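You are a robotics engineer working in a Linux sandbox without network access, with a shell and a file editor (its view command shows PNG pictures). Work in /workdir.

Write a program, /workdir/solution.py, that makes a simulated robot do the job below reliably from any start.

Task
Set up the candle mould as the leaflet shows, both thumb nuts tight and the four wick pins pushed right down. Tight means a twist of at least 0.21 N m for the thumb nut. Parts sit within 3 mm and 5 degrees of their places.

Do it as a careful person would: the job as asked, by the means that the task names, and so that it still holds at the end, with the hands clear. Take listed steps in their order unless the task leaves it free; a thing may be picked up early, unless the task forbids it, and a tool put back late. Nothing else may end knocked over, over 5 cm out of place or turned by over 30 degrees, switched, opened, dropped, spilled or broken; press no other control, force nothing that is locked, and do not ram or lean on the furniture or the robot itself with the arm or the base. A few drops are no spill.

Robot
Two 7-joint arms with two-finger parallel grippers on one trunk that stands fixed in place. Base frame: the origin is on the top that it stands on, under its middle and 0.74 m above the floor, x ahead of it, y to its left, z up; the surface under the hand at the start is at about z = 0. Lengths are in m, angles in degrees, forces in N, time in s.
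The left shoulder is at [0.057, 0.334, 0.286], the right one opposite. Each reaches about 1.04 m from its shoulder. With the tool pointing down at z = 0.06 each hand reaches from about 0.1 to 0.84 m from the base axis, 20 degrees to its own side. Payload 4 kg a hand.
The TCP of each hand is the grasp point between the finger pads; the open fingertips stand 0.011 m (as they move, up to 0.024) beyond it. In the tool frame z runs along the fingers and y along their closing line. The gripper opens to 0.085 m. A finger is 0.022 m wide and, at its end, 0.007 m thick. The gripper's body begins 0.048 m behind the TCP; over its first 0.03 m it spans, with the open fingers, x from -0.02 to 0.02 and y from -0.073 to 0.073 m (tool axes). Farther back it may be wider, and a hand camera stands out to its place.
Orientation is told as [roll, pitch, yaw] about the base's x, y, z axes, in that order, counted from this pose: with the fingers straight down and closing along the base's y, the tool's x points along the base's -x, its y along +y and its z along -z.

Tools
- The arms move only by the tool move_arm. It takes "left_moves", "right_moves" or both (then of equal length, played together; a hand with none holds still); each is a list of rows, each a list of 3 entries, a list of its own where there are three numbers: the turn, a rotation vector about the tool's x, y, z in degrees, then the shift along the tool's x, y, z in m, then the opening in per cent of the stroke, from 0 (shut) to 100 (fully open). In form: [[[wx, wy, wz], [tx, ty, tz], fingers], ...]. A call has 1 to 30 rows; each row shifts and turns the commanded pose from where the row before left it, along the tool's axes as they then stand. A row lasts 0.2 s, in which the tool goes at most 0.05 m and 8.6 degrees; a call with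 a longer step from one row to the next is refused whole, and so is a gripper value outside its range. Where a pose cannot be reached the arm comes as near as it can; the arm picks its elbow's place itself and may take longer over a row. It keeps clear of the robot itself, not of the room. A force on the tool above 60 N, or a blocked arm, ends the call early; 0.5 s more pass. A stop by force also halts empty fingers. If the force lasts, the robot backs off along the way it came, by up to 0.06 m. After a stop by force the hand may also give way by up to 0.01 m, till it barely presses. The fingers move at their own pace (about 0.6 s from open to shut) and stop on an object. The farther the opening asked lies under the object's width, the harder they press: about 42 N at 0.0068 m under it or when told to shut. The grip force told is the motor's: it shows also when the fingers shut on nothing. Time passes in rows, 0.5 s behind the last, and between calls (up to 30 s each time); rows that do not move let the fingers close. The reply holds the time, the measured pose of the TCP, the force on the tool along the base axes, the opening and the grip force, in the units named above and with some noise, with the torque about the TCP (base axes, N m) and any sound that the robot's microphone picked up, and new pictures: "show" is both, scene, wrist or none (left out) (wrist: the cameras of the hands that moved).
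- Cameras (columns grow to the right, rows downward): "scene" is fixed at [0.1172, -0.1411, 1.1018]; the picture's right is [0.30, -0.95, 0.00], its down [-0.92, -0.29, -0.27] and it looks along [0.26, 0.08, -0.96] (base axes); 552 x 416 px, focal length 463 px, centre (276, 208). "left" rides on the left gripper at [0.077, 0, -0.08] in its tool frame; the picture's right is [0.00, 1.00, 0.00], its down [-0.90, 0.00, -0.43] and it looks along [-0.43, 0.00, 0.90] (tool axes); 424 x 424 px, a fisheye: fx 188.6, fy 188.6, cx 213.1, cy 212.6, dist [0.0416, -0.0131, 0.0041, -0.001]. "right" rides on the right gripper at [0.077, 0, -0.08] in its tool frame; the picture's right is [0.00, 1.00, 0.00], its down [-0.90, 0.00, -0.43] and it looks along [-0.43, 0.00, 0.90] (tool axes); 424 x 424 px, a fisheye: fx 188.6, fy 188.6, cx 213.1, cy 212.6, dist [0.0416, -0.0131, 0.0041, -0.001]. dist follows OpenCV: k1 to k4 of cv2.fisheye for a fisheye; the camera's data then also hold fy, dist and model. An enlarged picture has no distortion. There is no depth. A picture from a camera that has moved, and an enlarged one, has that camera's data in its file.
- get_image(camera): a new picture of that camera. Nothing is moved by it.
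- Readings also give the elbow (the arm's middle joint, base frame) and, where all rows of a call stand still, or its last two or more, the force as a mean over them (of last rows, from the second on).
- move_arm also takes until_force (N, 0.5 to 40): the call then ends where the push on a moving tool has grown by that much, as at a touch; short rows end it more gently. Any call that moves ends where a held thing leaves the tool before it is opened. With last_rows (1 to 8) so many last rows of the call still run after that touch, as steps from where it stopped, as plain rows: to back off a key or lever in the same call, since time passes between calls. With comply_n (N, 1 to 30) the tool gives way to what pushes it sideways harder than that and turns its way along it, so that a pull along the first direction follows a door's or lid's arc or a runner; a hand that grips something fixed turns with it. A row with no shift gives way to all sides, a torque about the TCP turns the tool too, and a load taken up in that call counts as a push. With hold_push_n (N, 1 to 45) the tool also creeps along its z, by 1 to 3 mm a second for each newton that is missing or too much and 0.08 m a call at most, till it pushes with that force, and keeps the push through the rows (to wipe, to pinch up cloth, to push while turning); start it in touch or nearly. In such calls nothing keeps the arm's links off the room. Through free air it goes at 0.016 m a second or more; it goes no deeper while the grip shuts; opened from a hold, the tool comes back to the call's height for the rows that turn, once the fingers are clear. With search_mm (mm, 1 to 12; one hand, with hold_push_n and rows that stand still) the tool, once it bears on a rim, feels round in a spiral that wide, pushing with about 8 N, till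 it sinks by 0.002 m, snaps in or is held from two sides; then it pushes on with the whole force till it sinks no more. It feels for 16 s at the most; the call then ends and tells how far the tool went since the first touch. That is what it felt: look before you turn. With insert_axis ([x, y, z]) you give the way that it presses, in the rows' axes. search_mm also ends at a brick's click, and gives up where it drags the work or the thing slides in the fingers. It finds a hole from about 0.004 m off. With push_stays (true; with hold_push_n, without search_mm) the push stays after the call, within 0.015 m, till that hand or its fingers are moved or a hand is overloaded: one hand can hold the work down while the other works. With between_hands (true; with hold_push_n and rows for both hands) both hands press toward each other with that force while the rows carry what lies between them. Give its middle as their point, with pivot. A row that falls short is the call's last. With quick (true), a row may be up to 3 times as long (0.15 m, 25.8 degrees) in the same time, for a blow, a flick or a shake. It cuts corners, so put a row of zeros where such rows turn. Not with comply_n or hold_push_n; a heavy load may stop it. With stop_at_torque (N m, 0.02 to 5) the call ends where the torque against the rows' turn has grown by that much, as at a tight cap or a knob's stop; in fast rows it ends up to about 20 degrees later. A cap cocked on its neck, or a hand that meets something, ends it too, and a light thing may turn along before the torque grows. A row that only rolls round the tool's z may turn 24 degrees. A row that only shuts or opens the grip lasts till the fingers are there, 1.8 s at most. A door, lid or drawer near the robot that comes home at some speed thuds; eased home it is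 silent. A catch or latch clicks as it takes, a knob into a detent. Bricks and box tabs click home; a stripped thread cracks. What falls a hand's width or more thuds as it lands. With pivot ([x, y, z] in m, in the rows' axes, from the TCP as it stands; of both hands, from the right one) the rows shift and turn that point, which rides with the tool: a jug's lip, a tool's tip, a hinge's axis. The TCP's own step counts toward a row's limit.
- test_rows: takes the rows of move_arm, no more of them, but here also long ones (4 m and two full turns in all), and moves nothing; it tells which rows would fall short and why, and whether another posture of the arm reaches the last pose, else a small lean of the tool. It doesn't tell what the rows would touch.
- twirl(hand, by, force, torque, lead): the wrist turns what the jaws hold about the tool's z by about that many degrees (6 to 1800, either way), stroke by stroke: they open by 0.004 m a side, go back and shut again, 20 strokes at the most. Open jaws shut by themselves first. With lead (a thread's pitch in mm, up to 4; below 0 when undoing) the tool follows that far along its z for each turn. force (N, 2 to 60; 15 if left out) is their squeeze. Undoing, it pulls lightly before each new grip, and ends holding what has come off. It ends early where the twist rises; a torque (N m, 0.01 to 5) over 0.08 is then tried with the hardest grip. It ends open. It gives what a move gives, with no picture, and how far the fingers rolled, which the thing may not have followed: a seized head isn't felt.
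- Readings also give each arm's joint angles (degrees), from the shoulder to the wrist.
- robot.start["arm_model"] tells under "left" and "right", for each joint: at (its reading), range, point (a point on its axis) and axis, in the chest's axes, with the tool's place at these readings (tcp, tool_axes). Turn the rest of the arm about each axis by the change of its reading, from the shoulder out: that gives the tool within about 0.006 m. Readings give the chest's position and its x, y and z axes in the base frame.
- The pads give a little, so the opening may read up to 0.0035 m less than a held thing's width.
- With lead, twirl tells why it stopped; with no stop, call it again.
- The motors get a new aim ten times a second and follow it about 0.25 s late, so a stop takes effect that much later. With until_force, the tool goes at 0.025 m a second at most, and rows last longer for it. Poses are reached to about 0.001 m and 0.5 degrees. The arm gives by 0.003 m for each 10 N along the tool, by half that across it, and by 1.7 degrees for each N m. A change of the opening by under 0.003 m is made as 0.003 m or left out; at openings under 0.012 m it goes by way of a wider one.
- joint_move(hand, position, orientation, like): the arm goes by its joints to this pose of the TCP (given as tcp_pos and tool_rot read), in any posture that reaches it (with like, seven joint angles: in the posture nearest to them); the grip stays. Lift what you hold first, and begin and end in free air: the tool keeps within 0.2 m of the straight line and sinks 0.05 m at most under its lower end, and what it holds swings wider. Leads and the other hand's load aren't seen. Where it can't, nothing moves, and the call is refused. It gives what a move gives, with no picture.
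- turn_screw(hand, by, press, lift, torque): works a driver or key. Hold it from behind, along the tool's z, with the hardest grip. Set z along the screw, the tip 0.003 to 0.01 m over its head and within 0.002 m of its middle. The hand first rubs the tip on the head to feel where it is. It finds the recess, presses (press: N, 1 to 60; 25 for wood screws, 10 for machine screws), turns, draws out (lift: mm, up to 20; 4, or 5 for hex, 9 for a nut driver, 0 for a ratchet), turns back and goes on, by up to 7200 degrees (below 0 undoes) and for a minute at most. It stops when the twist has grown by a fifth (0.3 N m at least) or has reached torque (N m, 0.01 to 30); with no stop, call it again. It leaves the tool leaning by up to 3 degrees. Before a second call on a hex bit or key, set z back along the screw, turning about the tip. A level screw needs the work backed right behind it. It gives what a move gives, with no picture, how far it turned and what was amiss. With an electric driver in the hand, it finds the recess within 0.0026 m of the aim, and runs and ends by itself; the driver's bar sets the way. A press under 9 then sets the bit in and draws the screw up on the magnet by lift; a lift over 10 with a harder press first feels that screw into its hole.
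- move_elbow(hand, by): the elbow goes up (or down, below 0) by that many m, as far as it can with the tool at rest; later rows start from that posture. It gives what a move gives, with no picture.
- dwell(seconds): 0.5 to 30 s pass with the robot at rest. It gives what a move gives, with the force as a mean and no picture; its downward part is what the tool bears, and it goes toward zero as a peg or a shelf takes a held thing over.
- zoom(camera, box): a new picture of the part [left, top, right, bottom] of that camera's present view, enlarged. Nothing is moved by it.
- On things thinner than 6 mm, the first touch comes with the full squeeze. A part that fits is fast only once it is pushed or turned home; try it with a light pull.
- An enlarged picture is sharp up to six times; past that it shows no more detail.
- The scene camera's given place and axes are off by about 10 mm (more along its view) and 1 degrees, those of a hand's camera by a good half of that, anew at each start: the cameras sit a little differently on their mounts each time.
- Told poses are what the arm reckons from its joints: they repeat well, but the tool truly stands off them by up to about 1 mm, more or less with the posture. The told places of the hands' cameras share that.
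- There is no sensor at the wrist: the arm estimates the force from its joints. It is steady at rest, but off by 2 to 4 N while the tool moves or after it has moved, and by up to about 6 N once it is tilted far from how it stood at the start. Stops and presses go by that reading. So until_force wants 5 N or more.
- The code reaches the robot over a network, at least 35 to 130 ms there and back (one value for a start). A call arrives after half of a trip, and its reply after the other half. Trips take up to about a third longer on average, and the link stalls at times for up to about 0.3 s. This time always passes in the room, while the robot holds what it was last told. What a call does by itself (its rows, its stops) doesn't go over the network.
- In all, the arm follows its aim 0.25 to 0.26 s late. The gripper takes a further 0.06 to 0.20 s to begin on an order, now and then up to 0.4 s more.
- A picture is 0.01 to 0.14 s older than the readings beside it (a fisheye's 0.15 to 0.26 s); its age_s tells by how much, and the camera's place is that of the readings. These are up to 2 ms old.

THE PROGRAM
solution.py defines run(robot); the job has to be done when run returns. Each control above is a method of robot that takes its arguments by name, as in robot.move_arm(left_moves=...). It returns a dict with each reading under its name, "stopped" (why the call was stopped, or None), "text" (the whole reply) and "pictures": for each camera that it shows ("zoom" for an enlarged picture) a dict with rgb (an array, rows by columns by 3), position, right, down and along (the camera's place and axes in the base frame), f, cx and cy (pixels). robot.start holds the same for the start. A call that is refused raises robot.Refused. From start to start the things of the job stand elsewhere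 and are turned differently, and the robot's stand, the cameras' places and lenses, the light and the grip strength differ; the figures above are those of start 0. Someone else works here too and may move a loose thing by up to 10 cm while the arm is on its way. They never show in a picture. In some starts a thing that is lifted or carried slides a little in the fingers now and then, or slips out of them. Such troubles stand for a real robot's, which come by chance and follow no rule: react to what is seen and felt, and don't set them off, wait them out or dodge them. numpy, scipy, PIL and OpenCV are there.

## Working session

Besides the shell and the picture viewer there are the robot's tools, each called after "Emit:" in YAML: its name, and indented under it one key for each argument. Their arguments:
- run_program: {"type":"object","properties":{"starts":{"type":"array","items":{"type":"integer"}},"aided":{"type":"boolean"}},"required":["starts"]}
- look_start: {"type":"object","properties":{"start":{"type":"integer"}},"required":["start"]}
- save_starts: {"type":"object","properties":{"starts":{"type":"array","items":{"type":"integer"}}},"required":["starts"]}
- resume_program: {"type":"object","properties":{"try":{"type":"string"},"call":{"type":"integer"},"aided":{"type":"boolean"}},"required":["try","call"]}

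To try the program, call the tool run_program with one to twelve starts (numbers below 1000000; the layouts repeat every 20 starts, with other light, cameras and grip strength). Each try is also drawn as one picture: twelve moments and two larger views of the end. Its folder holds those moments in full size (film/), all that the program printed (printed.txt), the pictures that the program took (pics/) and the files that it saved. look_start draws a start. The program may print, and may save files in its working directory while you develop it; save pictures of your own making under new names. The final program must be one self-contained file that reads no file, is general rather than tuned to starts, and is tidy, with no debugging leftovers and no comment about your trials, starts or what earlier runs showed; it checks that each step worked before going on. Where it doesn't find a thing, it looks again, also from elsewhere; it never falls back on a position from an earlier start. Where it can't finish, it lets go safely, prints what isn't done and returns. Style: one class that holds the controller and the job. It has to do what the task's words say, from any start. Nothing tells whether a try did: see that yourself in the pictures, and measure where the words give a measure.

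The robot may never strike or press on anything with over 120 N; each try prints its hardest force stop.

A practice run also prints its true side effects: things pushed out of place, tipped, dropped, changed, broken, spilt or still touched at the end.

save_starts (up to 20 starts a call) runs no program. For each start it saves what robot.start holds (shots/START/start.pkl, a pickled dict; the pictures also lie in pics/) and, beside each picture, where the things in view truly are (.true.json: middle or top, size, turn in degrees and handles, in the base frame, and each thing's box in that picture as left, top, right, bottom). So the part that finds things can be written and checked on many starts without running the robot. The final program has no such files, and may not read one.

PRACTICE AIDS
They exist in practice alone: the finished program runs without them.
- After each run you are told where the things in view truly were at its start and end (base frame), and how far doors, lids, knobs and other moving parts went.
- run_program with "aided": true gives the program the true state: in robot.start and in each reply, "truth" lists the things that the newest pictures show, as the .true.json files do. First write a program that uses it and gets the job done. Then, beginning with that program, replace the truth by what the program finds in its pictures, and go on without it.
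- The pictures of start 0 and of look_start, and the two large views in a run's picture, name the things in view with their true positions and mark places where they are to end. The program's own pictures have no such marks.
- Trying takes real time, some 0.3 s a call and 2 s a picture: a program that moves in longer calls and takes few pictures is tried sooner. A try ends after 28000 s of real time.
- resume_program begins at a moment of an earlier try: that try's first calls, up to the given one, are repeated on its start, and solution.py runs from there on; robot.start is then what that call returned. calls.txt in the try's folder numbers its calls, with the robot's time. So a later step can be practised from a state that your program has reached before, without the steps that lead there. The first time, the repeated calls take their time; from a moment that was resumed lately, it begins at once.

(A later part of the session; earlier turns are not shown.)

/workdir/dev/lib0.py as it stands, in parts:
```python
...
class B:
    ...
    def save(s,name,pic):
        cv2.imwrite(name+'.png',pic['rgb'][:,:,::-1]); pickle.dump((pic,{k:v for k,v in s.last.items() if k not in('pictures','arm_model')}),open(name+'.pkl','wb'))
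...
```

```bash
cd /workdir; cat dev/vis.py; cat dev/ctl0.py; cat runs/006_start14/printed.txt | cut -c1-250 | head -120
```

```text
import numpy as np, cv2
from types import SimpleNamespace as Bag
from scipy.spatial.transform import Rotation
MM=0.001
def turn(v): return Rotation.from_rotvec(v).as_matrix()
def frame(R=None,p=(0,0,0)):
    T=np.eye(4); T[:3,3]=p
    if R is not None: T[:3,:3]=R
    return T
def apply(T,P): return P@T[:3,:3].T+T[:3,3]
inv=np.linalg.inv
def make_view(pic,fix=np.eye(4)):
    T=frame(np.column_stack([pic['right'],pic['down'],pic['along']]),pic['position'])
    U,_,V=np.linalg.svd(T[:3,:3]); T[:3,:3]=U@V
    v=Bag(T=T@fix,told=T,f=pic['f'],c=np.array([pic['cx'],pic['cy']])-0.5,dist=pic.get('dist') if pic.get('model')=='fisheye' else None,rgb=pic['rgb'])
    im=cv2.GaussianBlur(pic['rgb'].astype(np.float32),(0,0),1.0)
    v.gx=cv2.Sobel(im,cv2.CV_32F,1,0,scale=1/8); v.gy=cv2.Sobel(im,cv2.CV_32F,0,1,scale=1/8)
    v.noise=max(0.25,float(np.median(np.sqrt((v.gx**2+v.gy**2).sum(2)))))
    return v
def project(v,P):
    d=(P-v.T[:3,3])@v.T[:3,:3]
    if v.dist is None:
        return v.c+v.f*d[...,:2]/np.maximum(d[...,2:],1e-4)
    r=np.hypot(d[...,0],d[...,1])+1e-12; a=np.arctan2(r,d[...,2])
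    return v.c+d[...,:2]*(v.f*a*np.polyval(list(v.dist[::-1])+[1],a*a)/r)[...,None]
def sample(im,uv):
    m=uv.reshape(-1,2).astype(np.float32); n=len(m); pad=-n%512
    m=np.pad(m,((0,pad),(0,0))).reshape(-1,512,2)
    out=cv2.remap(im,m,None,cv2.INTER_LINEAR)
    return out.reshape((-1,)+im.shape[2:])[:n].reshape(uv.shape[:-1]+im.shape[2:])
def segment(a,b,step=2.):
    a,b=np.array(a,float),np.array(b,float); L=np.linalg.norm(b-a); n=max(2,int(L/step+.37))
    return np.hstack([a+(b-a)*((np.arange(n)+.5)/n)[:,None],np.tile((b-a)/L,(n,1))])
def circle(x,z,r):
    a=np.linspace(0,2*np.pi,int(20.37+2.5*r),endpoint=False); c,s=np.cos(a),np.sin(a)
    return np.column_stack([x+r*c,r*s,z+0*a,-s,c,0*a])
def shape(box=None,solids=(),holes=(),lines=()):
    S=Bag(box=box,solids=[(x,np.array(p,float)) for x,p in solids],holes=[(x,np.array(p,float)) for x,p in holes])
    E=[segment(a,b,1.) for a,b in lines]
    for x,p in S.solids+S.holes: E+=[circle(x,z,r) for z,r in p]
    if box:
        a,b,h=box[0]/2,box[1]/2,box[2]
        cs=[(-a,-b),(a,-b),(a,b),(-a,b)]
        for i in range(4):
            E+=[segment(cs[i]+(z,),cs[i-1]+(z,),3.) for z in(0,h)]+[segment(cs[i]+(0,),cs[i]+(h,),3.)]
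    S.ids=np.concatenate([np.full(len(e),i) for i,e in enumerate(E)])
    S.edges=np.vstack(E)
    return S
def inside(S,P):
    x,y,z=P[...,0],P[...,1],P[...,2]
    m=np.zeros(x.shape,bool)
    if S.box: m=(abs(x)<S.box[0]/2-.05)&(abs(y)<S.box[1]/2-.05)&(z>.05)&(z<S.box[2]-.05)
    for cx,p in S.solids: m|=(np.hypot(x-cx,y)<np.interp(z,p[:,0],p[:,1],0,0)-.1)
    for cx,p in S.holes: m&=(np.hypot(x-cx,y)>np.interp(z,p[:,0],p[:,1],0,0)+.1)|(z<p[0,0])
    return m
STEPS=np.concatenate([[.4,.8,1.4],np.arange(2,70,2.)])
def outline(S,pose,v,raw=False):
    eye=apply(inv(pose),v.T[:3,3])/MM
    E=[S.edges]; ids=[S.ids]
    for x,p in S.solids:
        d=np.hypot(eye[0]-x,eye[1]); az=np.arctan2(eye[1],eye[0]-x)
        for (z0,r0),(z1,r1) in zip(p,p[1:]):
            if abs(r0-r1)<.3 and z1-z0>3 and d>r0*1.05:
                for s in(-1,1):
                    a=az+s*np.arccos(r0/d); q=(x+r0*np.cos(a),r0*np.sin(a))
                    E.append(segment(q+(z0,),q+(z1,),1. if z1-z0<30 else 2.)); ids.append(np.full(len(E[-1]),-len(E)))
    E=np.vstack(E); ids=np.concatenate(ids)
    if raw==1: return E
    ray=eye-E[:,:3]; ray/=np.linalg.norm(ray,axis=1)[:,None]
    ok=~inside(S,E[:,None,:3]+ray[:,None]*STEPS[:,None]).any(1)
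    ok&=np.abs((ray*E[:,3:]).sum(1))<.98
    uv=project(v,apply(pose,E[:,:3]*MM))
    ok&=(uv>3).all(1)&(uv<np.array(v.rgb.shape[1::-1])-4).all(1)
    if raw==2: return ok
    return E[ok,:3]*MM,E[ok,3:],ids[ok]
def image_edges(v,pose,P,D):
    X=apply(pose,P); uv=project(v,X)
    t=project(v,X+1e-4*D@pose[:3,:3].T)-uv; t/=np.linalg.norm(t,axis=1)[:,None]+1e-12
    return X,uv,t,np.column_stack([-t[:,1],t[:,0]])
def find_edges(v,uv,t,n,reach):
    k=int(np.ceil(reach))+1; o=np.arange(-k,k+1.)
    q=uv[:,None,None]+o[None,:,None,None]*n[:,None,None]+np.array([-1.5,0,1.5])[None,None,:,None]*t[:,None,None]
    gx,gy=sample(v.gx,q).mean(2),sample(v.gy,q).mean(2)
    gn=gx*n[:,None,:1]+gy*n[:,None,1:]; gt=gx*t[:,None,:1]+gy*t[:,None,1:]
    g=np.sqrt((gn**2).sum(2)); a,b,c=g[:,:-2],g[:,1:-1],g[:,2:]
    peak=(b>=a)&(b>c)&(b>1.6*v.noise)&(b>2*np.sqrt((gt**2).sum(2))[:,1:-1])
    score=peak*np.sqrt(b)*np.exp(-2*(o[1:-1]/k)**2)
    j=score.argmax(1); i=np.arange(len(j)); a,b,c=a[i,j],b[i,j],c[i,j]
    off=o[1:-1][j]+np.clip(.5*(a-c)/(a-2*b+c-1e-9),-.5,.5)
    return off,peak[i,j]*b**2/(b**2+(3*v.noise)**2)
def moved(pose,F,d):
    return F@frame(turn(d[3:]),d[:3])@inv(F)@pose
def jac(v,X,F):
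    uv=project(v,X); J=np.stack([(project(v,X+1e-5*e)-uv)/1e-5 for e in F[:3,:3].T],-1)
    arm=(X-F[:3,3])@F[:3,:3]
    return np.concatenate([J,np.cross(arm[:,None],J)],-1)
def field(v,blur):
    xx,yy,xy=[(a*b).sum(2) for a,b in((v.gx,v.gx),(v.gy,v.gy),(v.gx,v.gy))]
    e=xx+yy+(3*v.noise)**2
    return cv2.GaussianBlur(np.dstack([(xx-yy)/e,2*xy/e]),(0,0),blur)
def search(S,pose,views,F,span,step):
    grid=np.stack(np.meshgrid(*[np.arange(-int(s/d),int(s/d)+1)*d for s,d in zip(span,step)],indexing='ij'),-1).reshape(-1,6)
    total=np.zeros(len(grid))
    for v in views:
        P,D,_=outline(S,pose,v)
        if not len(P): continue
        k=len(P)//200+1; X,uv,t,n=image_edges(v,pose,P[::k],D[::k]); J=jac(v,X,F)
        px=np.median(np.abs(J[:,:,:3]).max((1,2)))*step[0]
        f=sample(field(v,max(.5,px*.5)),uv[None]+np.einsum('nij,kj->kni',J,grid))
        total+=(f[...,0]*(n[:,0]**2-n[:,1]**2)+f[...,1]*2*n[:,0]*n[:,1]).sum(1)
    return moved(pose,F,grid[total.argmax()])
def fit(S,pose,views,F,sigma,reaches=(2,1.2,.6,.4),prior=None):
    sigma=np.asarray(sigma,float); prior=pose if prior is None else prior
    D0=inv(F)@pose@inv(prior)@F; d=np.concatenate([D0[:3,3],Rotation.from_matrix(D0[:3,:3]).as_rotvec()])
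    for reach in reaches:
        A,b,W,info=[],[],[],[]
        Fc=frame(F[:3,:3],apply(F,d[:3]))
        for v in views:
            P,D,ids=outline(S,pose,v)
            if not len(P): continue
            X,uv,t,n=image_edges(v,pose,P,D)
            J=jac(v,X,Fc); px=np.median(np.linalg.norm(J[:,:,:3],axis=2).mean(1))*MM
            r=max(2.,reach*px)
            off,w=find_edges(v,uv,t,n,r)
            A.append(np.einsum('ni,nij->nj',n,J)); b.append(off); W.append(np.column_stack([w,np.full(len(w),r/4)])); info.append((v,uv,n,off,w,ids,px))
        if not A: return Bag(pose=pose,match=0,count=0,rms=9,info=[])
        A,b,W=np.vstack(A),np.concatenate(b),np.vstack(W); x=np.zeros(6)
        for i in range(8):
            e=b-A@x; w=W[:,0]/(1+(e/(W[:,1]*max(1,3-i)))**2)/4
            H=A.T@(A*w[:,None])+np.diag(sigma**-2)
            x=np.linalg.solve(H,A.T@(w*b)-d/sigma**2)
        d=d+x; pose=moved(pose,Fc,x)
    e=b-A@x; good=(W[:,0]>0)&(abs(e)<2*W[:,1])
    return Bag(pose=pose,match=good.mean(),count=int(good.sum()),rms=np.sqrt(np.mean(e[good]**2)),d=d,std=np.sqrt(np.diag(inv(H))),info=info)
def draw(S,pose,v,k=2,gamma=.7):
    im=cv2.resize(((v.rgb[:,:,::-1]/255.)**gamma*255).astype(np.uint8),None,fx=k,fy=k,interpolation=cv2.INTER_CUBIC)
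    P,D,_=outline(S,pose,v)
    if len(P):
        X,uv,t,n=image_edges(v,pose,P,D); off,w=find_edges(v,uv,t,n,2.)
        for u,o,ww in zip(uv,off,w):
            cv2.circle(im,tuple(int(a) for a in ((u+.5)*k-.5)*16),20,(0,255,0) if ww>0 and abs(o)<1 else (0,0,255),-1,cv2.LINE_AA,4)
    return im
def tip(w): return 11+np.sqrt(57.5**2-(w/2-5.6)**2)-44
def pads(w,z0=0,x0=11,t1=1.3,t2=7,L=37.5,dy=0):
    z=tip(w)+z0; b=z-L; lines=[]
    for s in(-1,1):
        y=[s*(w/2+dy+t) for t in(0,t1,t2)]
        lines+=[((x0,yy,b+1),(x0,yy,z-6)) for yy in y]
        lines+=[((-x0,y[0],b+1),(-x0,y[0],z-6)),((x0,y[1],b),(x0,y[2],b)),((x0-1,y[0],b),(1-x0,y[0],b)),((5,y[0],z),(-5,y[0],z))]
    return shape(lines=lines)
DOWN=np.diag([-1.,1,-1])
CAMERA=frame(np.array([[0,-.9022,-.4312],[1,0,0],[0,-.4312,.9022]]),[.077,0,-.08])
def attitude(yaw,tilt=0,roll=0): return Rotation.from_euler('xyz',[roll,tilt,yaw],degrees=True).as_matrix()@DOWN
def rotvec(R): return Rotation.from_matrix(R).as_rotvec()
class C:
    def __init__(s,robot):
        s.robot=robot; s.now=dict(robot.start); s.fix={a:np.eye(4) for a in('left','right')}
        s.aim={a:s.tool(a) for a in s.fix}; s.grip={a:100. for a in s.fix}
        s.lens={a:robot.start['pictures'][a] for a in s.fix}
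        s.chain={}
        for a in s.fix:
            m=robot.start['arm_model'][a]; chest=np.array(robot.start['chest position'])
            ax=np.array(m['axis']); ax/=np.linalg.norm(ax,axis=1)[:,None]
            s.chain[a]=Bag(at=np.radians(m['at']),lim=np.radians(m['range']),point=np.array(m['point'])+chest,axis=ax,tool=s.tool(a),K=np.cross(np.eye(3)[None],ax[:,None]))
        s.n=0
    def call(s,name,**kw):
        r=getattr(s.robot,name)(**kw); s.now.update(r); return r
    def tool(s,a): return frame(Rotation.from_euler('xyz',s.now[a+'_tool_rot'],degrees=True).as_matrix()@DOWN,s.now[a+'_tcp_pos'])
    def fk(s,a,q):
        c=s.chain[a]; d=(q-c.at)[:,None,None]; Rs=np.eye(3)+np.sin(d)*c.K+(1-np.cos(d))*c.K@c.K
        R,t=np.eye(3),np.zeros(3); P,A=np.zeros((7,3)),np.zeros((7,3))
        for i in range(7):
            P[i],A[i]=R@c.point[i]+t,R@c.axis[i]; R=R@Rs[i]; t=P[i]-R@c.point[i]
        return frame(R,t)@c.tool,P,A
    def ik(s,a,T,swivel=0):
        c=s.chain[a]; w=T[:3,3]-.31*T[:3,2]-c.point[1]; d=np.linalg.norm(w)
        if not .26<d<.725: return None
        up=np.arccos((.421**2+d*d-.314**2)/(2*.421*d)); bend=np.pi-np.arccos((.421**2+.314**2-d*d)/(2*.421*.314))
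        q=np.array([np.arctan2(w[1],w[0])*c.axis[0][2],np.arccos(w[2]/d)-up,np.radians(swivel),bend,0,1.,0])
        free=[0,1,3,4,5]
        for i in range(40):
            F,P,A=s.fk(a,q); z=F[:3,2]
            e=np.concatenate([T[:3,3]-.31*T[:3,2]-F[:3,3]+.31*z,.3*(T[:3,2]-z)])
            if np.linalg.norm(e)<1e-4: break
            J=np.hstack([np.cross(A,F[:3,3]-.31*z-P),.3*np.cross(A,z)])[free].T
            dq=np.linalg.solve(J.T@J+1e-4*np.eye(5),J.T@e); q[free]+=dq/max(1,abs(dq).max()/.4)
        else: return None
        q[6]=np.arctan2(np.cross(F[:3,0],T[:3,0])@A[6],F[:3,0]@T[:3,0])
        return q
    def jump(s,a,T,q=None):
        q=s.ik(a,T) if q is None else q; t=s.now['time_s']
        r=s.call('joint_move',hand=a,position=T[:3,3].tolist(),orientation=Rotation.from_matrix(T[:3,:3]@DOWN).as_euler('xyz',degrees=True).tolist(),like=np.degrees(q).tolist())
        s.aim[a]=T; e=inv(T)@s.tool(a)
        print('jump',a,np.round(T[:3,3],3),'dq',np.round(np.array(r[a+'_joint angles'])-np.degrees(q)),'q',r[a+'_joint angles'],'err',np.round(e[:3,3]*1000,1),'dt %.1f'%(r['time_s']-t),r['stopped'])
    def rows(s,a,T,step=.04):
        D=inv(s.aim[a])@T; w=rotvec(D[:3,:3]); n=max(1,int(np.ceil(max(np.linalg.norm(D[:3,3])/step,np.linalg.norm(w)/.14))))
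        return [[np.degrees(w/n).tolist(),(turn(-w*i/n)@D[:3,3]/n).tolist(),s.grip[a]] for i in range(n)]
    def move(s,a,T,step=.04,rest=2,**kw):
        r=s.call('move_arm',**{a+'_moves':s.rows(a,T,step)+[[[0,0,0],[0,0,0],s.grip[a]]]*rest},**kw)
        e=inv(T)@s.tool(a); s.aim[a]=T if not r['stopped'] and np.linalg.norm(e[:3,3])<.0015 else s.tool(a)
        print('move',a,np.round(T[:3,3],4),'->',r[a+'_tcp_pos'],r[a+'_tool_rot'],'F',r[a+'_force'],'M',r[a+'_wrist_torque'],'w',r[a+'_width'],r[a+'_gripper_force'],'t',r['time_s'],r['stopped'],r.get('sound',''))
        return r
    def fingers(s,a,w):
        s.grip[a]=float(np.clip(w/.085*100,0,100)); return s.move(a,s.aim[a],rest=0)
    def eye(s,a):
        L=s.lens[a]; return Bag(T=s.tool(a)@CAMERA@s.fix[a],f=L['f'],c=np.array([L['cx'],L['cy']])-.5,dist=L['dist'])
    def zoom(s,a,P,pad=.006,name=None):
        P=np.atleast_2d(P); e=s.eye(a); uv=project(e,P); m=pad*e.f/np.linalg.norm(P-e.T[:3,3],axis=1).min()
        lo,hi=uv.min(0)-m,uv.max(0)+m; c=(lo+hi)/2; r=max((hi-lo).max()/2,20)
        box=np.clip(np.round(np.concatenate([c-r,c+r])),0,424).astype(int).tolist()
        pic=s.robot.zoom(camera=a,box=box)['pictures']['zoom']
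        if name: pickle.dump((pic,{k:v for k,v in s.now.items() if k not in('pictures','arm_model')},s.fix[a]),open(name+'.pkl','wb'))
        return make_view(pic,s.fix[a])
    def calibrate(s,a):
        T=s.tool(a); w=s.now[a+'_width']*1000; S=pads(w,.4,11,1.55,6.63,37.4,.05)
        vs=[s.zoom(a,apply(T,S.edges[S.edges[:,1]*k>0,:3]*MM),.011,name=f'cal{a}{k}') for k in(-1,1)]
        p=search(S,T,vs,frame(vs[0].T[:3,:3],T[:3,3]),[.014,.014,.014,0,0,0],[.001,.001,.002,1,1,1])
        r=fit(S,p,vs,T,[.01,.01,.01,.02,.02,.02],(1.2,.8,.5,.3,.3),prior=T)
        s.fix[a]=inv(vs[0].told)@T@inv(r.pose)@vs[0].T
        print('cal',a,np.round(r.d[:3]*1000,2),np.round(np.degrees(r.d[3:]),2),r.match,r.rms)
    def see(s,a,P,dist,yaw,tilt,up=10):
        R=attitude(yaw,tilt); d=R@CAMERA[:3,:3]@[0,-np.sin(np.radians(up)),np.cos(np.radians(up))]
        return frame(R,np.array(P)-d*dist-R@CAMERA[:3,3])
def truth(s,name): return [t for t in s.robot.start['truth'] if t['name']==name]
jump left [0.35 0.55 0.3 ] dq [-2. -0. -2.  0.  0. -0. -0.] q [-39.3, 8.7, -2.0, 98.4, 0.3, 72.9, 157.3] err [-0.1  1.  -0.1] dt 2.8 None
[0.3497, 0.5503, 0.2999] [0.0, 0.0, 59.8]
cal left [-0.58  7.99  2.62] [ 0.23 -0.46  0.31] 0.8161290322580645 0.38049337411565914
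jump right [ 0.35 -0.1   0.3 ] dq [-1. -0. -2.  0.  1. -0. -1.] q [37.0, 9.5, -1.6, 97.4, 0.5, 73.1, 81.2] err [-0.1 -0.3  0.2] dt 4.7 None
cal right [ 0.12  5.1  -1.85] [-0.32 -0.36 -0.19] 0.8451612903225807 0.30617707431480223
jump right [ 0.364 -0.283  0.22 ] dq [ 0.  0.  0.  0.  0. -0. -0.] q [0.3, 9.7, 0.4, 114.4, -9.8, 61.3, 125.0] err [-0.4  0.   0.4] dt 3.8 None
move right [ 0.3639 -0.2827  0.1617] -> [0.3637, -0.2828, 0.1618] [-0.1, 9.9, -60.2] F [0.6, -0.1, -1.4] M [-0.04, 0.1, -0.01] w 0.0851 0.2 t 15.1 None 
move right [ 0.3639 -0.2827  0.22  ] -> [0.3638, -0.2832, 0.2208] [0.0, 9.8, -60.2] F [-1.1, -2.2, -2.6] M [0.22, -0.23, -0.18] w 0.0851 0.0 t 16.2 None 
jump right [ 0.255 -0.268  0.22 ] dq [-2. -0. -2.  0. -0. -0.  0.] q [0.4, -8.9, -1.5, 133.1, -12.4, 56.0, 95.1] err [0.5 0.2 0.1] dt 2.3 None
move right [ 0.255  -0.2678  0.1617] -> [0.2546, -0.2682, 0.1619] [0.0, 10.0, -90.0] F [0.1, 1.7, 0.3] M [-0.28, -0.08, -0.01] w 0.0851 0.1 t 20.1 None 
move right [ 0.255  -0.2678  0.22  ] -> [0.2546, -0.2676, 0.2198] [0.1, 10.0, -90.0] F [-0.1, 1.6, -1.9] M [-0.22, 0.1, -0.11] w 0.0851 0.0 t 21.2 None 
jump right [ 0.247 -0.234  0.22 ] dq [-1. -0. -0.  0.  0. -0.  0.] q [27.0, 5.0, -0.5, 121.4, 0.7, 68.5, 2.3] err [-0.2  0.2  0.6] dt 5.5 None
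move right [ 0.2475 -0.2343  0.0941] -> [0.2475, -0.2344, 0.0939] [-0.1, -14.9, -149.8] F [-0.1, 0.0, -1.6] M [-0.19, 0.06, 0.03] w 0.0851 0.0 t 28.7 None 
move right [ 0.2475 -0.2343  0.22  ] -> [0.2476, -0.2345, 0.2204] [-0.1, -14.6, -149.7] F [1.5, 1.6, -1.8] M [-0.37, 0.22, -0.15] w 0.0851 0.0 t 30.2 None 
jump right [ 0.396 -0.142  0.22 ] dq [-4.  0. -5. -0.  2.  0. -2.] q [35.4, 11.3, -4.8, 113.7, 18.8, 49.1, 108.5] err [ 0.4 -0.6  0.3] dt 6.2 None
move right [ 0.3962 -0.142   0.1091] -> [0.3987, -0.1407, 0.1702] [-2.5, -15.7, -19.6] F [1.2, -0.1, 2.3] M [-0.24, 0.46, -0.05] w 0.0861 1.7 t 37.6 stopped in row 4 (right hand): the force on the tool passed its limit at 76 N (the readings are from 
move right [ 0.3962 -0.142   0.22  ] -> [0.3956, -0.1431, 0.2195] [1.0, -15.1, -20.3] F [0.6, -1.3, -2.3] M [0.13, 0.11, -0.02] w 0.0851 0.1 t 38.9 None 
jump right [ 0.255 -0.169  0.22 ] dq [-1. -0. -1.  0.  0. -0. -0.] q [49.6, 7.4, -1.4, 118.3, 10.5, 66.2, 33.9] err [-0.7 -0.4 -0.3] dt 4.6 None
move right [ 0.255  -0.1687  0.1091] -> [0.2552, -0.1691, 0.1093] [0.0, -14.9, -89.9] F [0.5, -0.8, 0.2] M [-0.05, 0.16, -0.08] w 0.0851 0.0 t 45.3 None 
move right [ 0.255  -0.1687  0.22  ] -> [0.2549, -0.1687, 0.2205] [0.2, -14.7, -89.9] F [3.0, 1.3, -2.3] M [-0.46, 0.41, -0.2] w 0.0851 0.0 t 46.6 None 
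jump right [ 0.224 -0.16   0.22 ] dq [-1. -0. -1.  0. -0. -0. -0.] q [45.1, -3.4, -0.7, 127.5, -0.1, 55.8, -45.9] err [-0.1 -0.5 -0.1] dt 4.8 None
move right [ 0.2236 -0.16    0.1038] -> [0.2236, -0.1599, 0.1041] [-0.1, 0.1, 179.9] F [1.1, -1.9, 0.2] M [0.24, 0.2, -0.02] w 0.0851 0.1 t 53.2 None 
move right [ 0.2236 -0.16    0.22  ] -> [0.2233, -0.1602, 0.2206] [-0.3, 0.2, 179.8] F [1.0, -0.6, -1.4] M [-0.07, 0.14, -0.09] w 0.0851 0.1 t 54.5 None 
jump right [ 0.475 -0.162  0.22 ] dq [ 1. -0.  1.  0. -1. -0.  1.] q [16.1, 21.5, 1.3, 97.5, -12.0, 58.7, -98.8] err [-0.  -0.3  0.1] dt 3.5 None
move right [ 0.475  -0.1615  0.135 ] -> [0.4744, -0.1617, 0.1344] [0.0, -10.1, 90.1] F [2.4, 1.7, 1.5] M [-0.29, 0.29, 0.06] w 0.0851 0.0 t 59.8 None 
move right [ 0.475  -0.1615  0.22  ] -> [0.4748, -0.1612, 0.2202] [-0.1, -10.1, 90.1] F [1.0, 0.5, -0.9] M [-0.09, 0.17, -0.12] w 0.0851 0.1 t 61.1 None 
jump right [ 0.392 -0.188  0.22 ] dq [-2.  0. -2. -0.  0.  0. -0.] q [32.9, 4.6, -2.0, 123.5, 22.5, 39.9, 119.2] err [-0.3 -0.2  0.4] dt 11.7 None
move right [ 0.3923 -0.1882  0.2282] -> [0.3924, -0.1877, 0.2281] [-0.2, -19.8, -10.0] F [2.1, -1.2, -1.9] M [0.09, 0.34, -0.09] w 0.0851 0.0 t 74.2 None 
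move right [ 0.3923 -0.1882  0.22  ] -> [0.3928, -0.1887, 0.22] [-0.3, -19.8, -10.0] F [1.8, -0.5, 1.1] M [-0.04, 0.41, 0.03] w 0.0851 0.2 t 75.1 None 
jump right [ 0.382 -0.173  0.22 ] dq [ 0.  0.  0. -0. -0.  0. -0.] q [44.6, 34.9, 0.1, 88.6, 21.8, 90.8, 28.8] err [-0.   0.1  0. ] dt 5.4 None
move right [ 0.3823 -0.1729  0.2281] -> [0.3825, -0.1729, 0.228] [0.0, -40.1, -100.2] F [2.4, -1.7, -2.8] M [-0.29, 0.44, -0.39] w 0.0851 0.1 t 81.9 None 
move right [ 0.3823 -0.1729  0.22  ] -> [0.3828, -0.1728, 0.22] [0.0, -40.1, -100.2] F [3.4, -1.0, -0.3] M [-0.04, 0.42, -0.35] w 0.0851 0.0 t 82.8 None 
jump right [ 0.466 -0.335  0.22 ] dq [-2.  0. -3.  0.  1. -0. -1.] q [-2.1, 12.4, -2.8, 110.9, 3.1, 46.9, 167.3] err [ 0.2 -0.4  0.4] dt 7.8 None
move right [ 0.4657 -0.3353  0.2199] -> [0.4656, -0.3355, 0.2196] [0.2, -10.0, -10.2] F [3.4, 1.4, 0.1] M [-0.24, 0.62, -0.16] w 0.0851 0.1 t 92.0 None 
move right [ 0.4657 -0.3353  0.22  ] -> [0.4656, -0.3355, 0.2196] [0.2, -10.0, -10.2] F [3.3, 1.5, 0.0] M [-0.24, 0.6, -0.15] w 0.0851 0.0 t 92.9 None 
jump right [ 0.441 -0.388  0.22 ] dq [-0.  0. -1. -0.  0. -0. -1.] q [-23.9, 20.8, -0.7, 101.5, -19.5, 67.1, 122.1] err [-0.1  0.3 -0.5] dt 3.0 None
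move right [ 0.441  -0.3876  0.198 ] -> [0.4409, -0.3875, 0.1981] [-0.1, 19.9, -90.2] F [1.6, 0.1, 0.6] M [-0.03, 0.25, 0.05] w 0.0851 0.0 t 97.3 None 
move right [ 0.441  -0.3876  0.22  ] -> [0.441, -0.3879, 0.2205] [-0.1, 19.8, -90.2] F [4.1, 0.0, -1.3] M [0.1, 0.47, 0.16] w 0.0851 0.0 t 98.2 None 
jump right [ 0.402 -0.343  0.22 ] dq [-5.  0. -5. -0.  1. -0. -1.] q [-5.6, 4.4, -5.1, 120.6, 3.1, 45.0, 168.6] err [-0.   0.2 -0.6] dt 3.2 None
move right [ 0.402  -0.3431  0.2352] -> [0.4022, -0.3429, 0.2351] [-0.1, -10.1, -10.0] F [3.2, -0.2, -1.3] M [0.07, 0.54, -0.04] w 0.0851 0.0 t 102.8 None 
move right [ 0.402  -0.3431  0.22  ] -> [0.4021, -0.3431, 0.2197] [-0.1, -10.1, -10.0] F [2.5, -1.5, -0.3] M [0.09, 0.47, 0.03] w 0.0851 0.1 t 103.7 None 
jump right [ 0.441 -0.418  0.22 ] dq [-0. -0. -1.  0.  0. -0. -0.] q [-27.7, 22.1, -0.7, 99.4, -18.8, 68.7, 125.5] err [-0.3 -0.3 -0.3] dt 3.0 None
move right [ 0.441  -0.4183  0.2276] -> [0.4409, -0.4186, 0.2274] [0.2, 19.8, -89.8] F [2.7, -1.2, 1.0] M [0.12, 0.37, 0.03] w 0.0851 0.1 t 108.1 None 
move right [ 0.441  -0.4183  0.22  ] -> [0.4413, -0.4188, 0.2204] [0.2, 19.9, -89.8] F [1.5, 0.2, 1.6] M [-0.17, 0.34, 0.08] w 0.0851 0.1 t 109.0 None 
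jump right [ 0.42 -0.05  0.36] dq [-3.  0. -4. -0.  1.  0. -1.] q [39.6, 14.2, -3.6, 81.0, 7.8, 77.7, 135.9] err [-0.1  0.1 -0.5] dt 3.9 None
jump right [ 0.35 -0.45  0.3 ] dq [10. -0. 10.  0. -0. -0.  1.] q [-13.0, 1.7, 10.3, 106.3, -0.5, 71.9, 143.4] err [-0.4 -0.5  0.6] dt 3.6 None
jump left [0.523 0.34  0.22 ] dq [-1.  0. -1. -0.  0.  0. -0.] q [3.2, 15.1, -1.0, 110.1, 13.8, 37.5, 146.3] err [-0.4 -0.4  0. ] dt 2.8 None
move left [0.5233 0.3403 0.0943] -> [0.5237, 0.3404, 0.0948] [0.1, -19.9, 20.0] F [0.9, 0.1, -0.7] M [-0.19, 0.17, -0.04] w 0.0851 0.1 t 122.4 None 
move left [0.5233 0.3403 0.22  ] -> [0.5231, 0.34, 0.2205] [0.0, -20.0, 20.0] F [1.2, 0.3, -0.3] M [-0.03, 0.17, -0.03] w 0.0851 0.1 t 123.9 None 
jump left [0.488 0.388 0.22 ] dq [ 1. -0.  2.  0. -1.  0.  1.] q [-20.8, 19.4, 1.5, 103.7, -24.6, 56.5, 95.8] err [0.  0.2 0. ] dt 3.4 None
move left [0.4883 0.3877 0.071 ] -> [0.4881, 0.3879, 0.071] [-0.1, 20.1, 120.0] F [2.3, 1.3, 0.5] M [-0.2, 0.4, -0.18] w 0.0851 0.1 t 129.3 None 
move left [0.4883 0.3877 0.22  ] -> [0.4877, 0.3874, 0.2197] [-0.1, 20.0, 120.0] F [1.3, 0.2, -1.0] M [-0.26, 0.41, 0.06] w 0.0851 0.1 t 130.9 None 
jump left [0.51  0.319 0.22 ] dq [ 1. -0.  2.  0. -1. -0.  1.] q [-3.7, 26.2, 1.7, 89.8, -10.3, 68.4, -60.5] err [-0.1  0.   0.2] dt 8.6 None
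move left [0.5099 0.3185 0.0919] -> [0.5097, 0.3191, 0.0919] [0.1, -9.8, -110.1] F [1.1, -0.7, 0.0] M [0.02, 0.19, -0.11] w 0.0851 0.2 t 141.5 None 
move left [0.5099 0.3185 0.22  ] -> [0.5096, 0.3188, 0.2201] [0.2, -9.7, -110.2] F [0.8, 0.1, -0.8] M [-0.14, 0.24, 0.0] w 0.0851 0.0 t 143.2 None 
jump left [0.449 0.17  0.22 ] dq [-2.  0. -2. -0.  1.  0. -1.] q [28.8, 14.4, -2.3, 109.4, 16.4, 47.9, 118.9] err [ 0.2  0.  -0.1] dt 9.8 None
move left [0.4488 0.1698 0.1749] -> [0.4489, 0.1697, 0.1754] [-0.1, -15.0, 20.0] F [0.5, 1.3, 0.4] M [-0.31, 0.08, 0.01] w 0.0851 0.0 t 154.6 None 
move left [0.4488 0.1698 0.22  ] -> [0.4488, 0.1696, 0.2208] [-0.2, -15.0, 20.1] F [2.1, 0.4, 0.0] M [-0.18, 0.33, 0.0] w 0.0851 0.0 t 155.7 None 
jump left [0.39  0.148 0.22 ] dq [ 3. -0.  3.  0. -1. -0.  1.] q [49.9, 8.8, 3.0, 120.9, 32.6, 45.0, -89.2] err [-0.3 -0.2 -0.3] dt 11.3 None
move left [0.3903 0.1485 0.1522] -> [0.3897, 0.1493, 0.1522] [0.0, 24.9, -159.9] F [2.6, 3.7, 1.5] M [-0.44, 0.27, 0.01] w 0.0851 0.1 t 168.6 None 
move left [0.3903 0.1485 0.22  ] -> [0.3901, 0.1483, 0.2204] [0.0, 24.9, -160.1] F [1.8, -0.4, 0.3] M [-0.26, 0.15, 0.15] w 0.0851 0.0 t 169.7 None 
jump left [0.55 0.25 0.36] dq [ 3. -0.  4. -0. -1.  0.  1.] q [9.4, 18.4, 3.9, 75.2, -5.4, 77.4, -155.3] err [-0.3 -0.2 -0.3] dt 4.1 None
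jump left [0.55 0.15 0.36] dq [-1.  0. -1. -0.  0.  0. -0.] q [19.3, 29.7, -1.2, 57.0, 0.3, 93.4, -110.2] err [-0.1 -0.2 -0.1] dt 3.2 None
```

```bash
cd /workdir; cat dev/ba.py; cat dev/t2.py | head -70; cat dev/mont.py; python - <<'E'
import pickle,glob,sys
sys.path.insert(0,'dev')
from mont import mont
names='nutA0 nutB0 nutB1 recess0 plate0 plate1 bar0 rod0 rod1 pin0 pin1 rack0 rack1 plug0 plug1 plug2 tube0 tube1 leaf0 leaf1'.split()
ims=[pickle.load(open(f'runs/006_start14/{n}.pkl','rb'))[0]['rgb'] for n in names]
from PIL import Image
import numpy as np
W=Image.new('RGB',(424*4,424*3))
for i,im in enumerate(ims[:12]): W.paste(Image.fromarray(im),(424*(i%4),424*(i//4)))
W.save('v/a.png')
W=Image.new('RGB',(424*4,424*2))
for i,im in enumerate(ims[12:]): W.paste(Image.fromarray(im),(424*(i%4),424*(i//4)))
W.save('v/b.png')
E
```

```text
# offline joint fit: items=[(deps, fn(params)->(shape,pose,fix), view)]
from vis import *
def ba(par,items,prior,reaches=(1.5,1,.6,.4,.3),verbose=True):
    keys=list(par); p0=dict(par)
    for reach in reaches:
        A,b,W=[],[],[]
        for deps,fn,v in items:
            S,pose,fix=fn(par); v.T=v.told@fix
            ok=outline(S,pose,v,2); E=outline(S,pose,v,1)[ok]
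            if len(E)<5: continue
            X,uv,t,n=image_edges(v,pose,E[:,:3]*MM,E[:,3:])
            px=v.f/np.median((X-v.T[:3,3])@v.T[:3,2])*MM; r=max(2.,reach*px)
            off,w=find_edges(v,uv,t,n,r); J=np.zeros((len(off),len(keys)))
            for k in deps:
                if k not in par: continue
                q=dict(par); q[k]+=1e-3; S2,pose2,fix2=fn(q); v.T=v.told@fix2
                E2=outline(S2,pose2,v,1)
                if len(E2)!=len(ok): continue
                J[:,keys.index(k)]=((project(v,apply(pose2,E2[ok,:3]*MM))-uv)*n).sum(1)/1e-3
            v.T=v.told@fix
            A.append(J);b.append(off);W.append(np.column_stack([w,np.full(len(w),r/4)]))
        A,b,W=np.vstack(A),np.concatenate(b),np.vstack(W); x=np.zeros(len(keys))
        sg=np.array([prior(k) for k in keys]); d=np.array([par[k]-p0[k] for k in keys])
        for i in range(8):
            e=b-A@x; w=W[:,0]/(1+(e/(W[:,1]*max(1,3-i)))**2)/4
            H=A.T@(A*w[:,None])+np.diag(sg**-2.); x=np.linalg.solve(H,A.T@(w*b)-d/sg**2)
        for k,dx in zip(keys,x): par[k]+=dx
        e=b-A@x; g=(W[:,0]>0)&(abs(e)<2*W[:,1])
        if verbose: print('reach',reach,'match %.2f rms %.2f'%(g.mean(),np.sqrt(np.mean(e[g]**2))))
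    return par,dict(zip(keys,np.sqrt(np.diag(inv(H)))))
def six(p,name): return np.array([p[f'{name}.{i}'] for i in range(6)])
def T6(a): return frame(turn(np.radians(a[3:])),a[:3]*MM)
def setsix(p,name,T):
    for i,x in enumerate(np.concatenate([T[:3,3]/MM,np.degrees(Rotation.from_matrix(T[:3,:3]).as_rotvec())])): p[f'{name}.{i}']=x
def k6(name): return [f'{name}.{i}' for i in range(6)]
import sys,pickle,glob; sys.path.insert(0,'/workdir/dev')
from ba import *
from lib0 import rot
from mont import mont
np.set_printoptions(precision=2,suppress=True,linewidth=170)
par=dict(z0=0,x0=11,t1=1.4,t2=6.6,L=37.5,dy=0, bl=320,bw=85,bh=16,p1=30,p2=90,rr=22.5,rr2=20.5,rd=2,rf=6,rx=137.5,rh=166.5,rod=4,
  al=305,aw=20,ah=10,a1=30,a2=90,ax=137.5,ar1=5.2,ar2=6.3,ar3=4.5,pl=305,pw=54,ph=13,q1=30,q2=90,qx=137.5,qr=21,qr2=16,qd=5,qs=6,qs2=4.5)
PK='z0 x0 t1 t2 L dy'.split(); BK='bl bw bh p1 p2 rr rr2 rd rf rx rh rod'.split(); AK='al aw ah a1 a2 ax ar1 ar2 ar3'.split(); QK='pl pw ph q1 q2 qx qr qr2 qd qs qs2'.split()
def base(p): return shape((p['bl'],p['bw'],p['bh']),[(s*p['rx'],[(p['bh'],p['rod']),(p['rh']-1,p['rod']),(p['rh'],3.2)]) for s in(-1,1)],
   [(s*x,[(p['bh']-p['rf'],p['rr2']),(p['bh']-p['rd'],p['rr2']),(p['bh'],p['rr'])]) for s in(-1,1) for x in(p['p1'],p['p2'])])
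def bar(p): return shape((p['al'],p['aw'],p['ah']),[],[(s*x,[(0,1.9),(p['ah']-4,1.9),(p['ah'],p['ar1'])]) for s in(-1,1) for x in(p['a1'],p['a2'])]+[(s*p['ax'],[(0,p['ar3']),(p['ah']-p['ar2']+p['ar3'],p['ar3']),(p['ah'],p['ar2'])]) for s in(-1,1)])
def plate(p): return shape((p['pl'],p['pw'],p['ph']),[],[(s*x,[(p['ph']-p['qd'],p['qr2']),(p['ph'],p['qr'])]) for s in(-1,1) for x in(p['q1'],p['q2'])]+[(s*p['qx'],[(p['ph']-p['qs']+p['qs2'],p['qs2']),(p['ph'],p['qs'])]) for s in(-1,1)])
items=[]; names=[]
for run in('005_start3','005_start14'):
  D=f'/workdir/runs/{run}/'
  for h in('right','left'):
    c=run+h
    for op in(60,100,30):
        L=[pickle.load(open(D+f'{h}_f{op}_{s}.pkl','rb')) for s in(-1,1)]; last=L[0][1]; vs=[make_view(l[0]) for l in L]
        T=frame(rot(last[h+'_tool_rot']),last[h+'_tcp_pos']); w=last[h+'_width']*1000
        if op==60:
            S=pads(w,t1=1.4,t2=6.6)
            p=search(S,T,vs,frame(vs[0].T[:3,:3],T[:3,3]),[.012,.012,.012,0,0,0],[.001,.001,.002,1,1,1])
            r=fit(S,p,vs,T,[.01,.01,.01,.02,.02,.02],(1.2,.8,.5,.3,.3),prior=T)
            setsix(par,c,inv(vs[0].told)@T@inv(r.pose)@vs[0].told)
        CT=frame(np.array([[0,-.9022,-.4312],[1,0,0],[0,-.4312,.9022]]),[.077,0,-.08])
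        for v in vs: items.append((PK+k6(c),lambda p,T=T,w=w,c=c:(pads(w,*[p[k] for k in PK]),T,T6(six(p,c))),v)); names.append(c+'pad')
    if c=='005_start3left': continue
    for nm,tn,fn,K in(('base','mould base',base,BK),('bar','pin guide bar',bar,AK),('plate','pouring plate',plate,QK)):
        o=run+nm
        for f in sorted(glob.glob(D+f'{h}_{nm}*.pkl')):
            if run=='005_start3' and int(f[-5])>3 or run=='005_start14' and h=='right' and int(f[-5])>3: continue
            pic,last=pickle.load(open(f,'rb')); v=make_view(pic,T6(six(par,c)))
            if o+'.0' not in par:
                t=[t for t in last['truth'] if t['name']==tn][0]
                P=frame(turn([0,0,np.radians(t['yaw'])]),t['centre'][:2]+[t['foot_top_z'][0]])
                P=search(fn(par),P,[v],P,[.005,.005,0,0,0,.02],[.001,.001,1,1,1,.005]); setsix(par,o,P); print(o,t['centre'],t['yaw'])
            items.append((K+k6(c)+k6(o),lambda p,fn=fn,c=c,o=o:(fn(p),T6(six(p,o)),T6(six(p,c))),v)); names.append(f.split('/')[-1]+run)
def prior(k):
    if 'base.' in k and k[-1] in '234' : return 0.2 if k[-1]=='2' else 0.1
    return 3.
print({c:six(par,c) for c in('005_start3right','005_start14right','005_start14left')})
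par,sd=ba(par,items,prior,(3,2,1.5,1,1,.7,.5))
print({k:round(float(v),2) for k,v in par.items() if '.' not in k})
for k in par:
    if k.endswith('.0'): print(k,six(par,k[:-2]))
ims=[]
for i in [j for j,n in enumerate(names) if n in('right_baseA0.pkl005_start14','right_barB2.pkl005_start14','right_plateA0.pkl005_start14','right_baseB3.pkl005_start14')]:
    S,P,fx=items[i][1](par); items[i][2].T=items[i][2].told@fx; ims.append(draw(S,P,items[i][2]))
mont(ims,'/workdir/v/a.png',2,800)
pickle.dump(par,open('/workdir/dev/par1.pkl','wb'))
import sys,cv2,numpy as np
def mont(files,out,cols=3,size=600,label=True):
    ims=[]
    for f in files:
        im=cv2.imread(f) if isinstance(f,str) else f
        s=size/max(im.shape[:2]); im=cv2.resize(im,None,fx=s,fy=s,interpolation=cv2.INTER_CUBIC if s>1 else cv2.INTER_AREA)
        c=np.zeros((size,size,3),np.uint8); c[:min(size,im.shape[0]),:min(size,im.shape[1])]=im[:size,:size]
        if label and isinstance(f,str): cv2.putText(c,f.split('/')[-1][:-4],(4,16),0,0.5,(0,255,0),1)
        ims.append(c)
    while len(ims)%cols: ims.append(np.zeros_like(ims[0]))
    cv2.imwrite(out,np.vstack([np.hstack(ims[i:i+cols]) for i in range(0,len(ims),cols)]))
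if __name__=='__main__':
    mont(sys.argv[3:],'/workdir/v/a.png',int(sys.argv[1]),int(sys.argv[2]))
```

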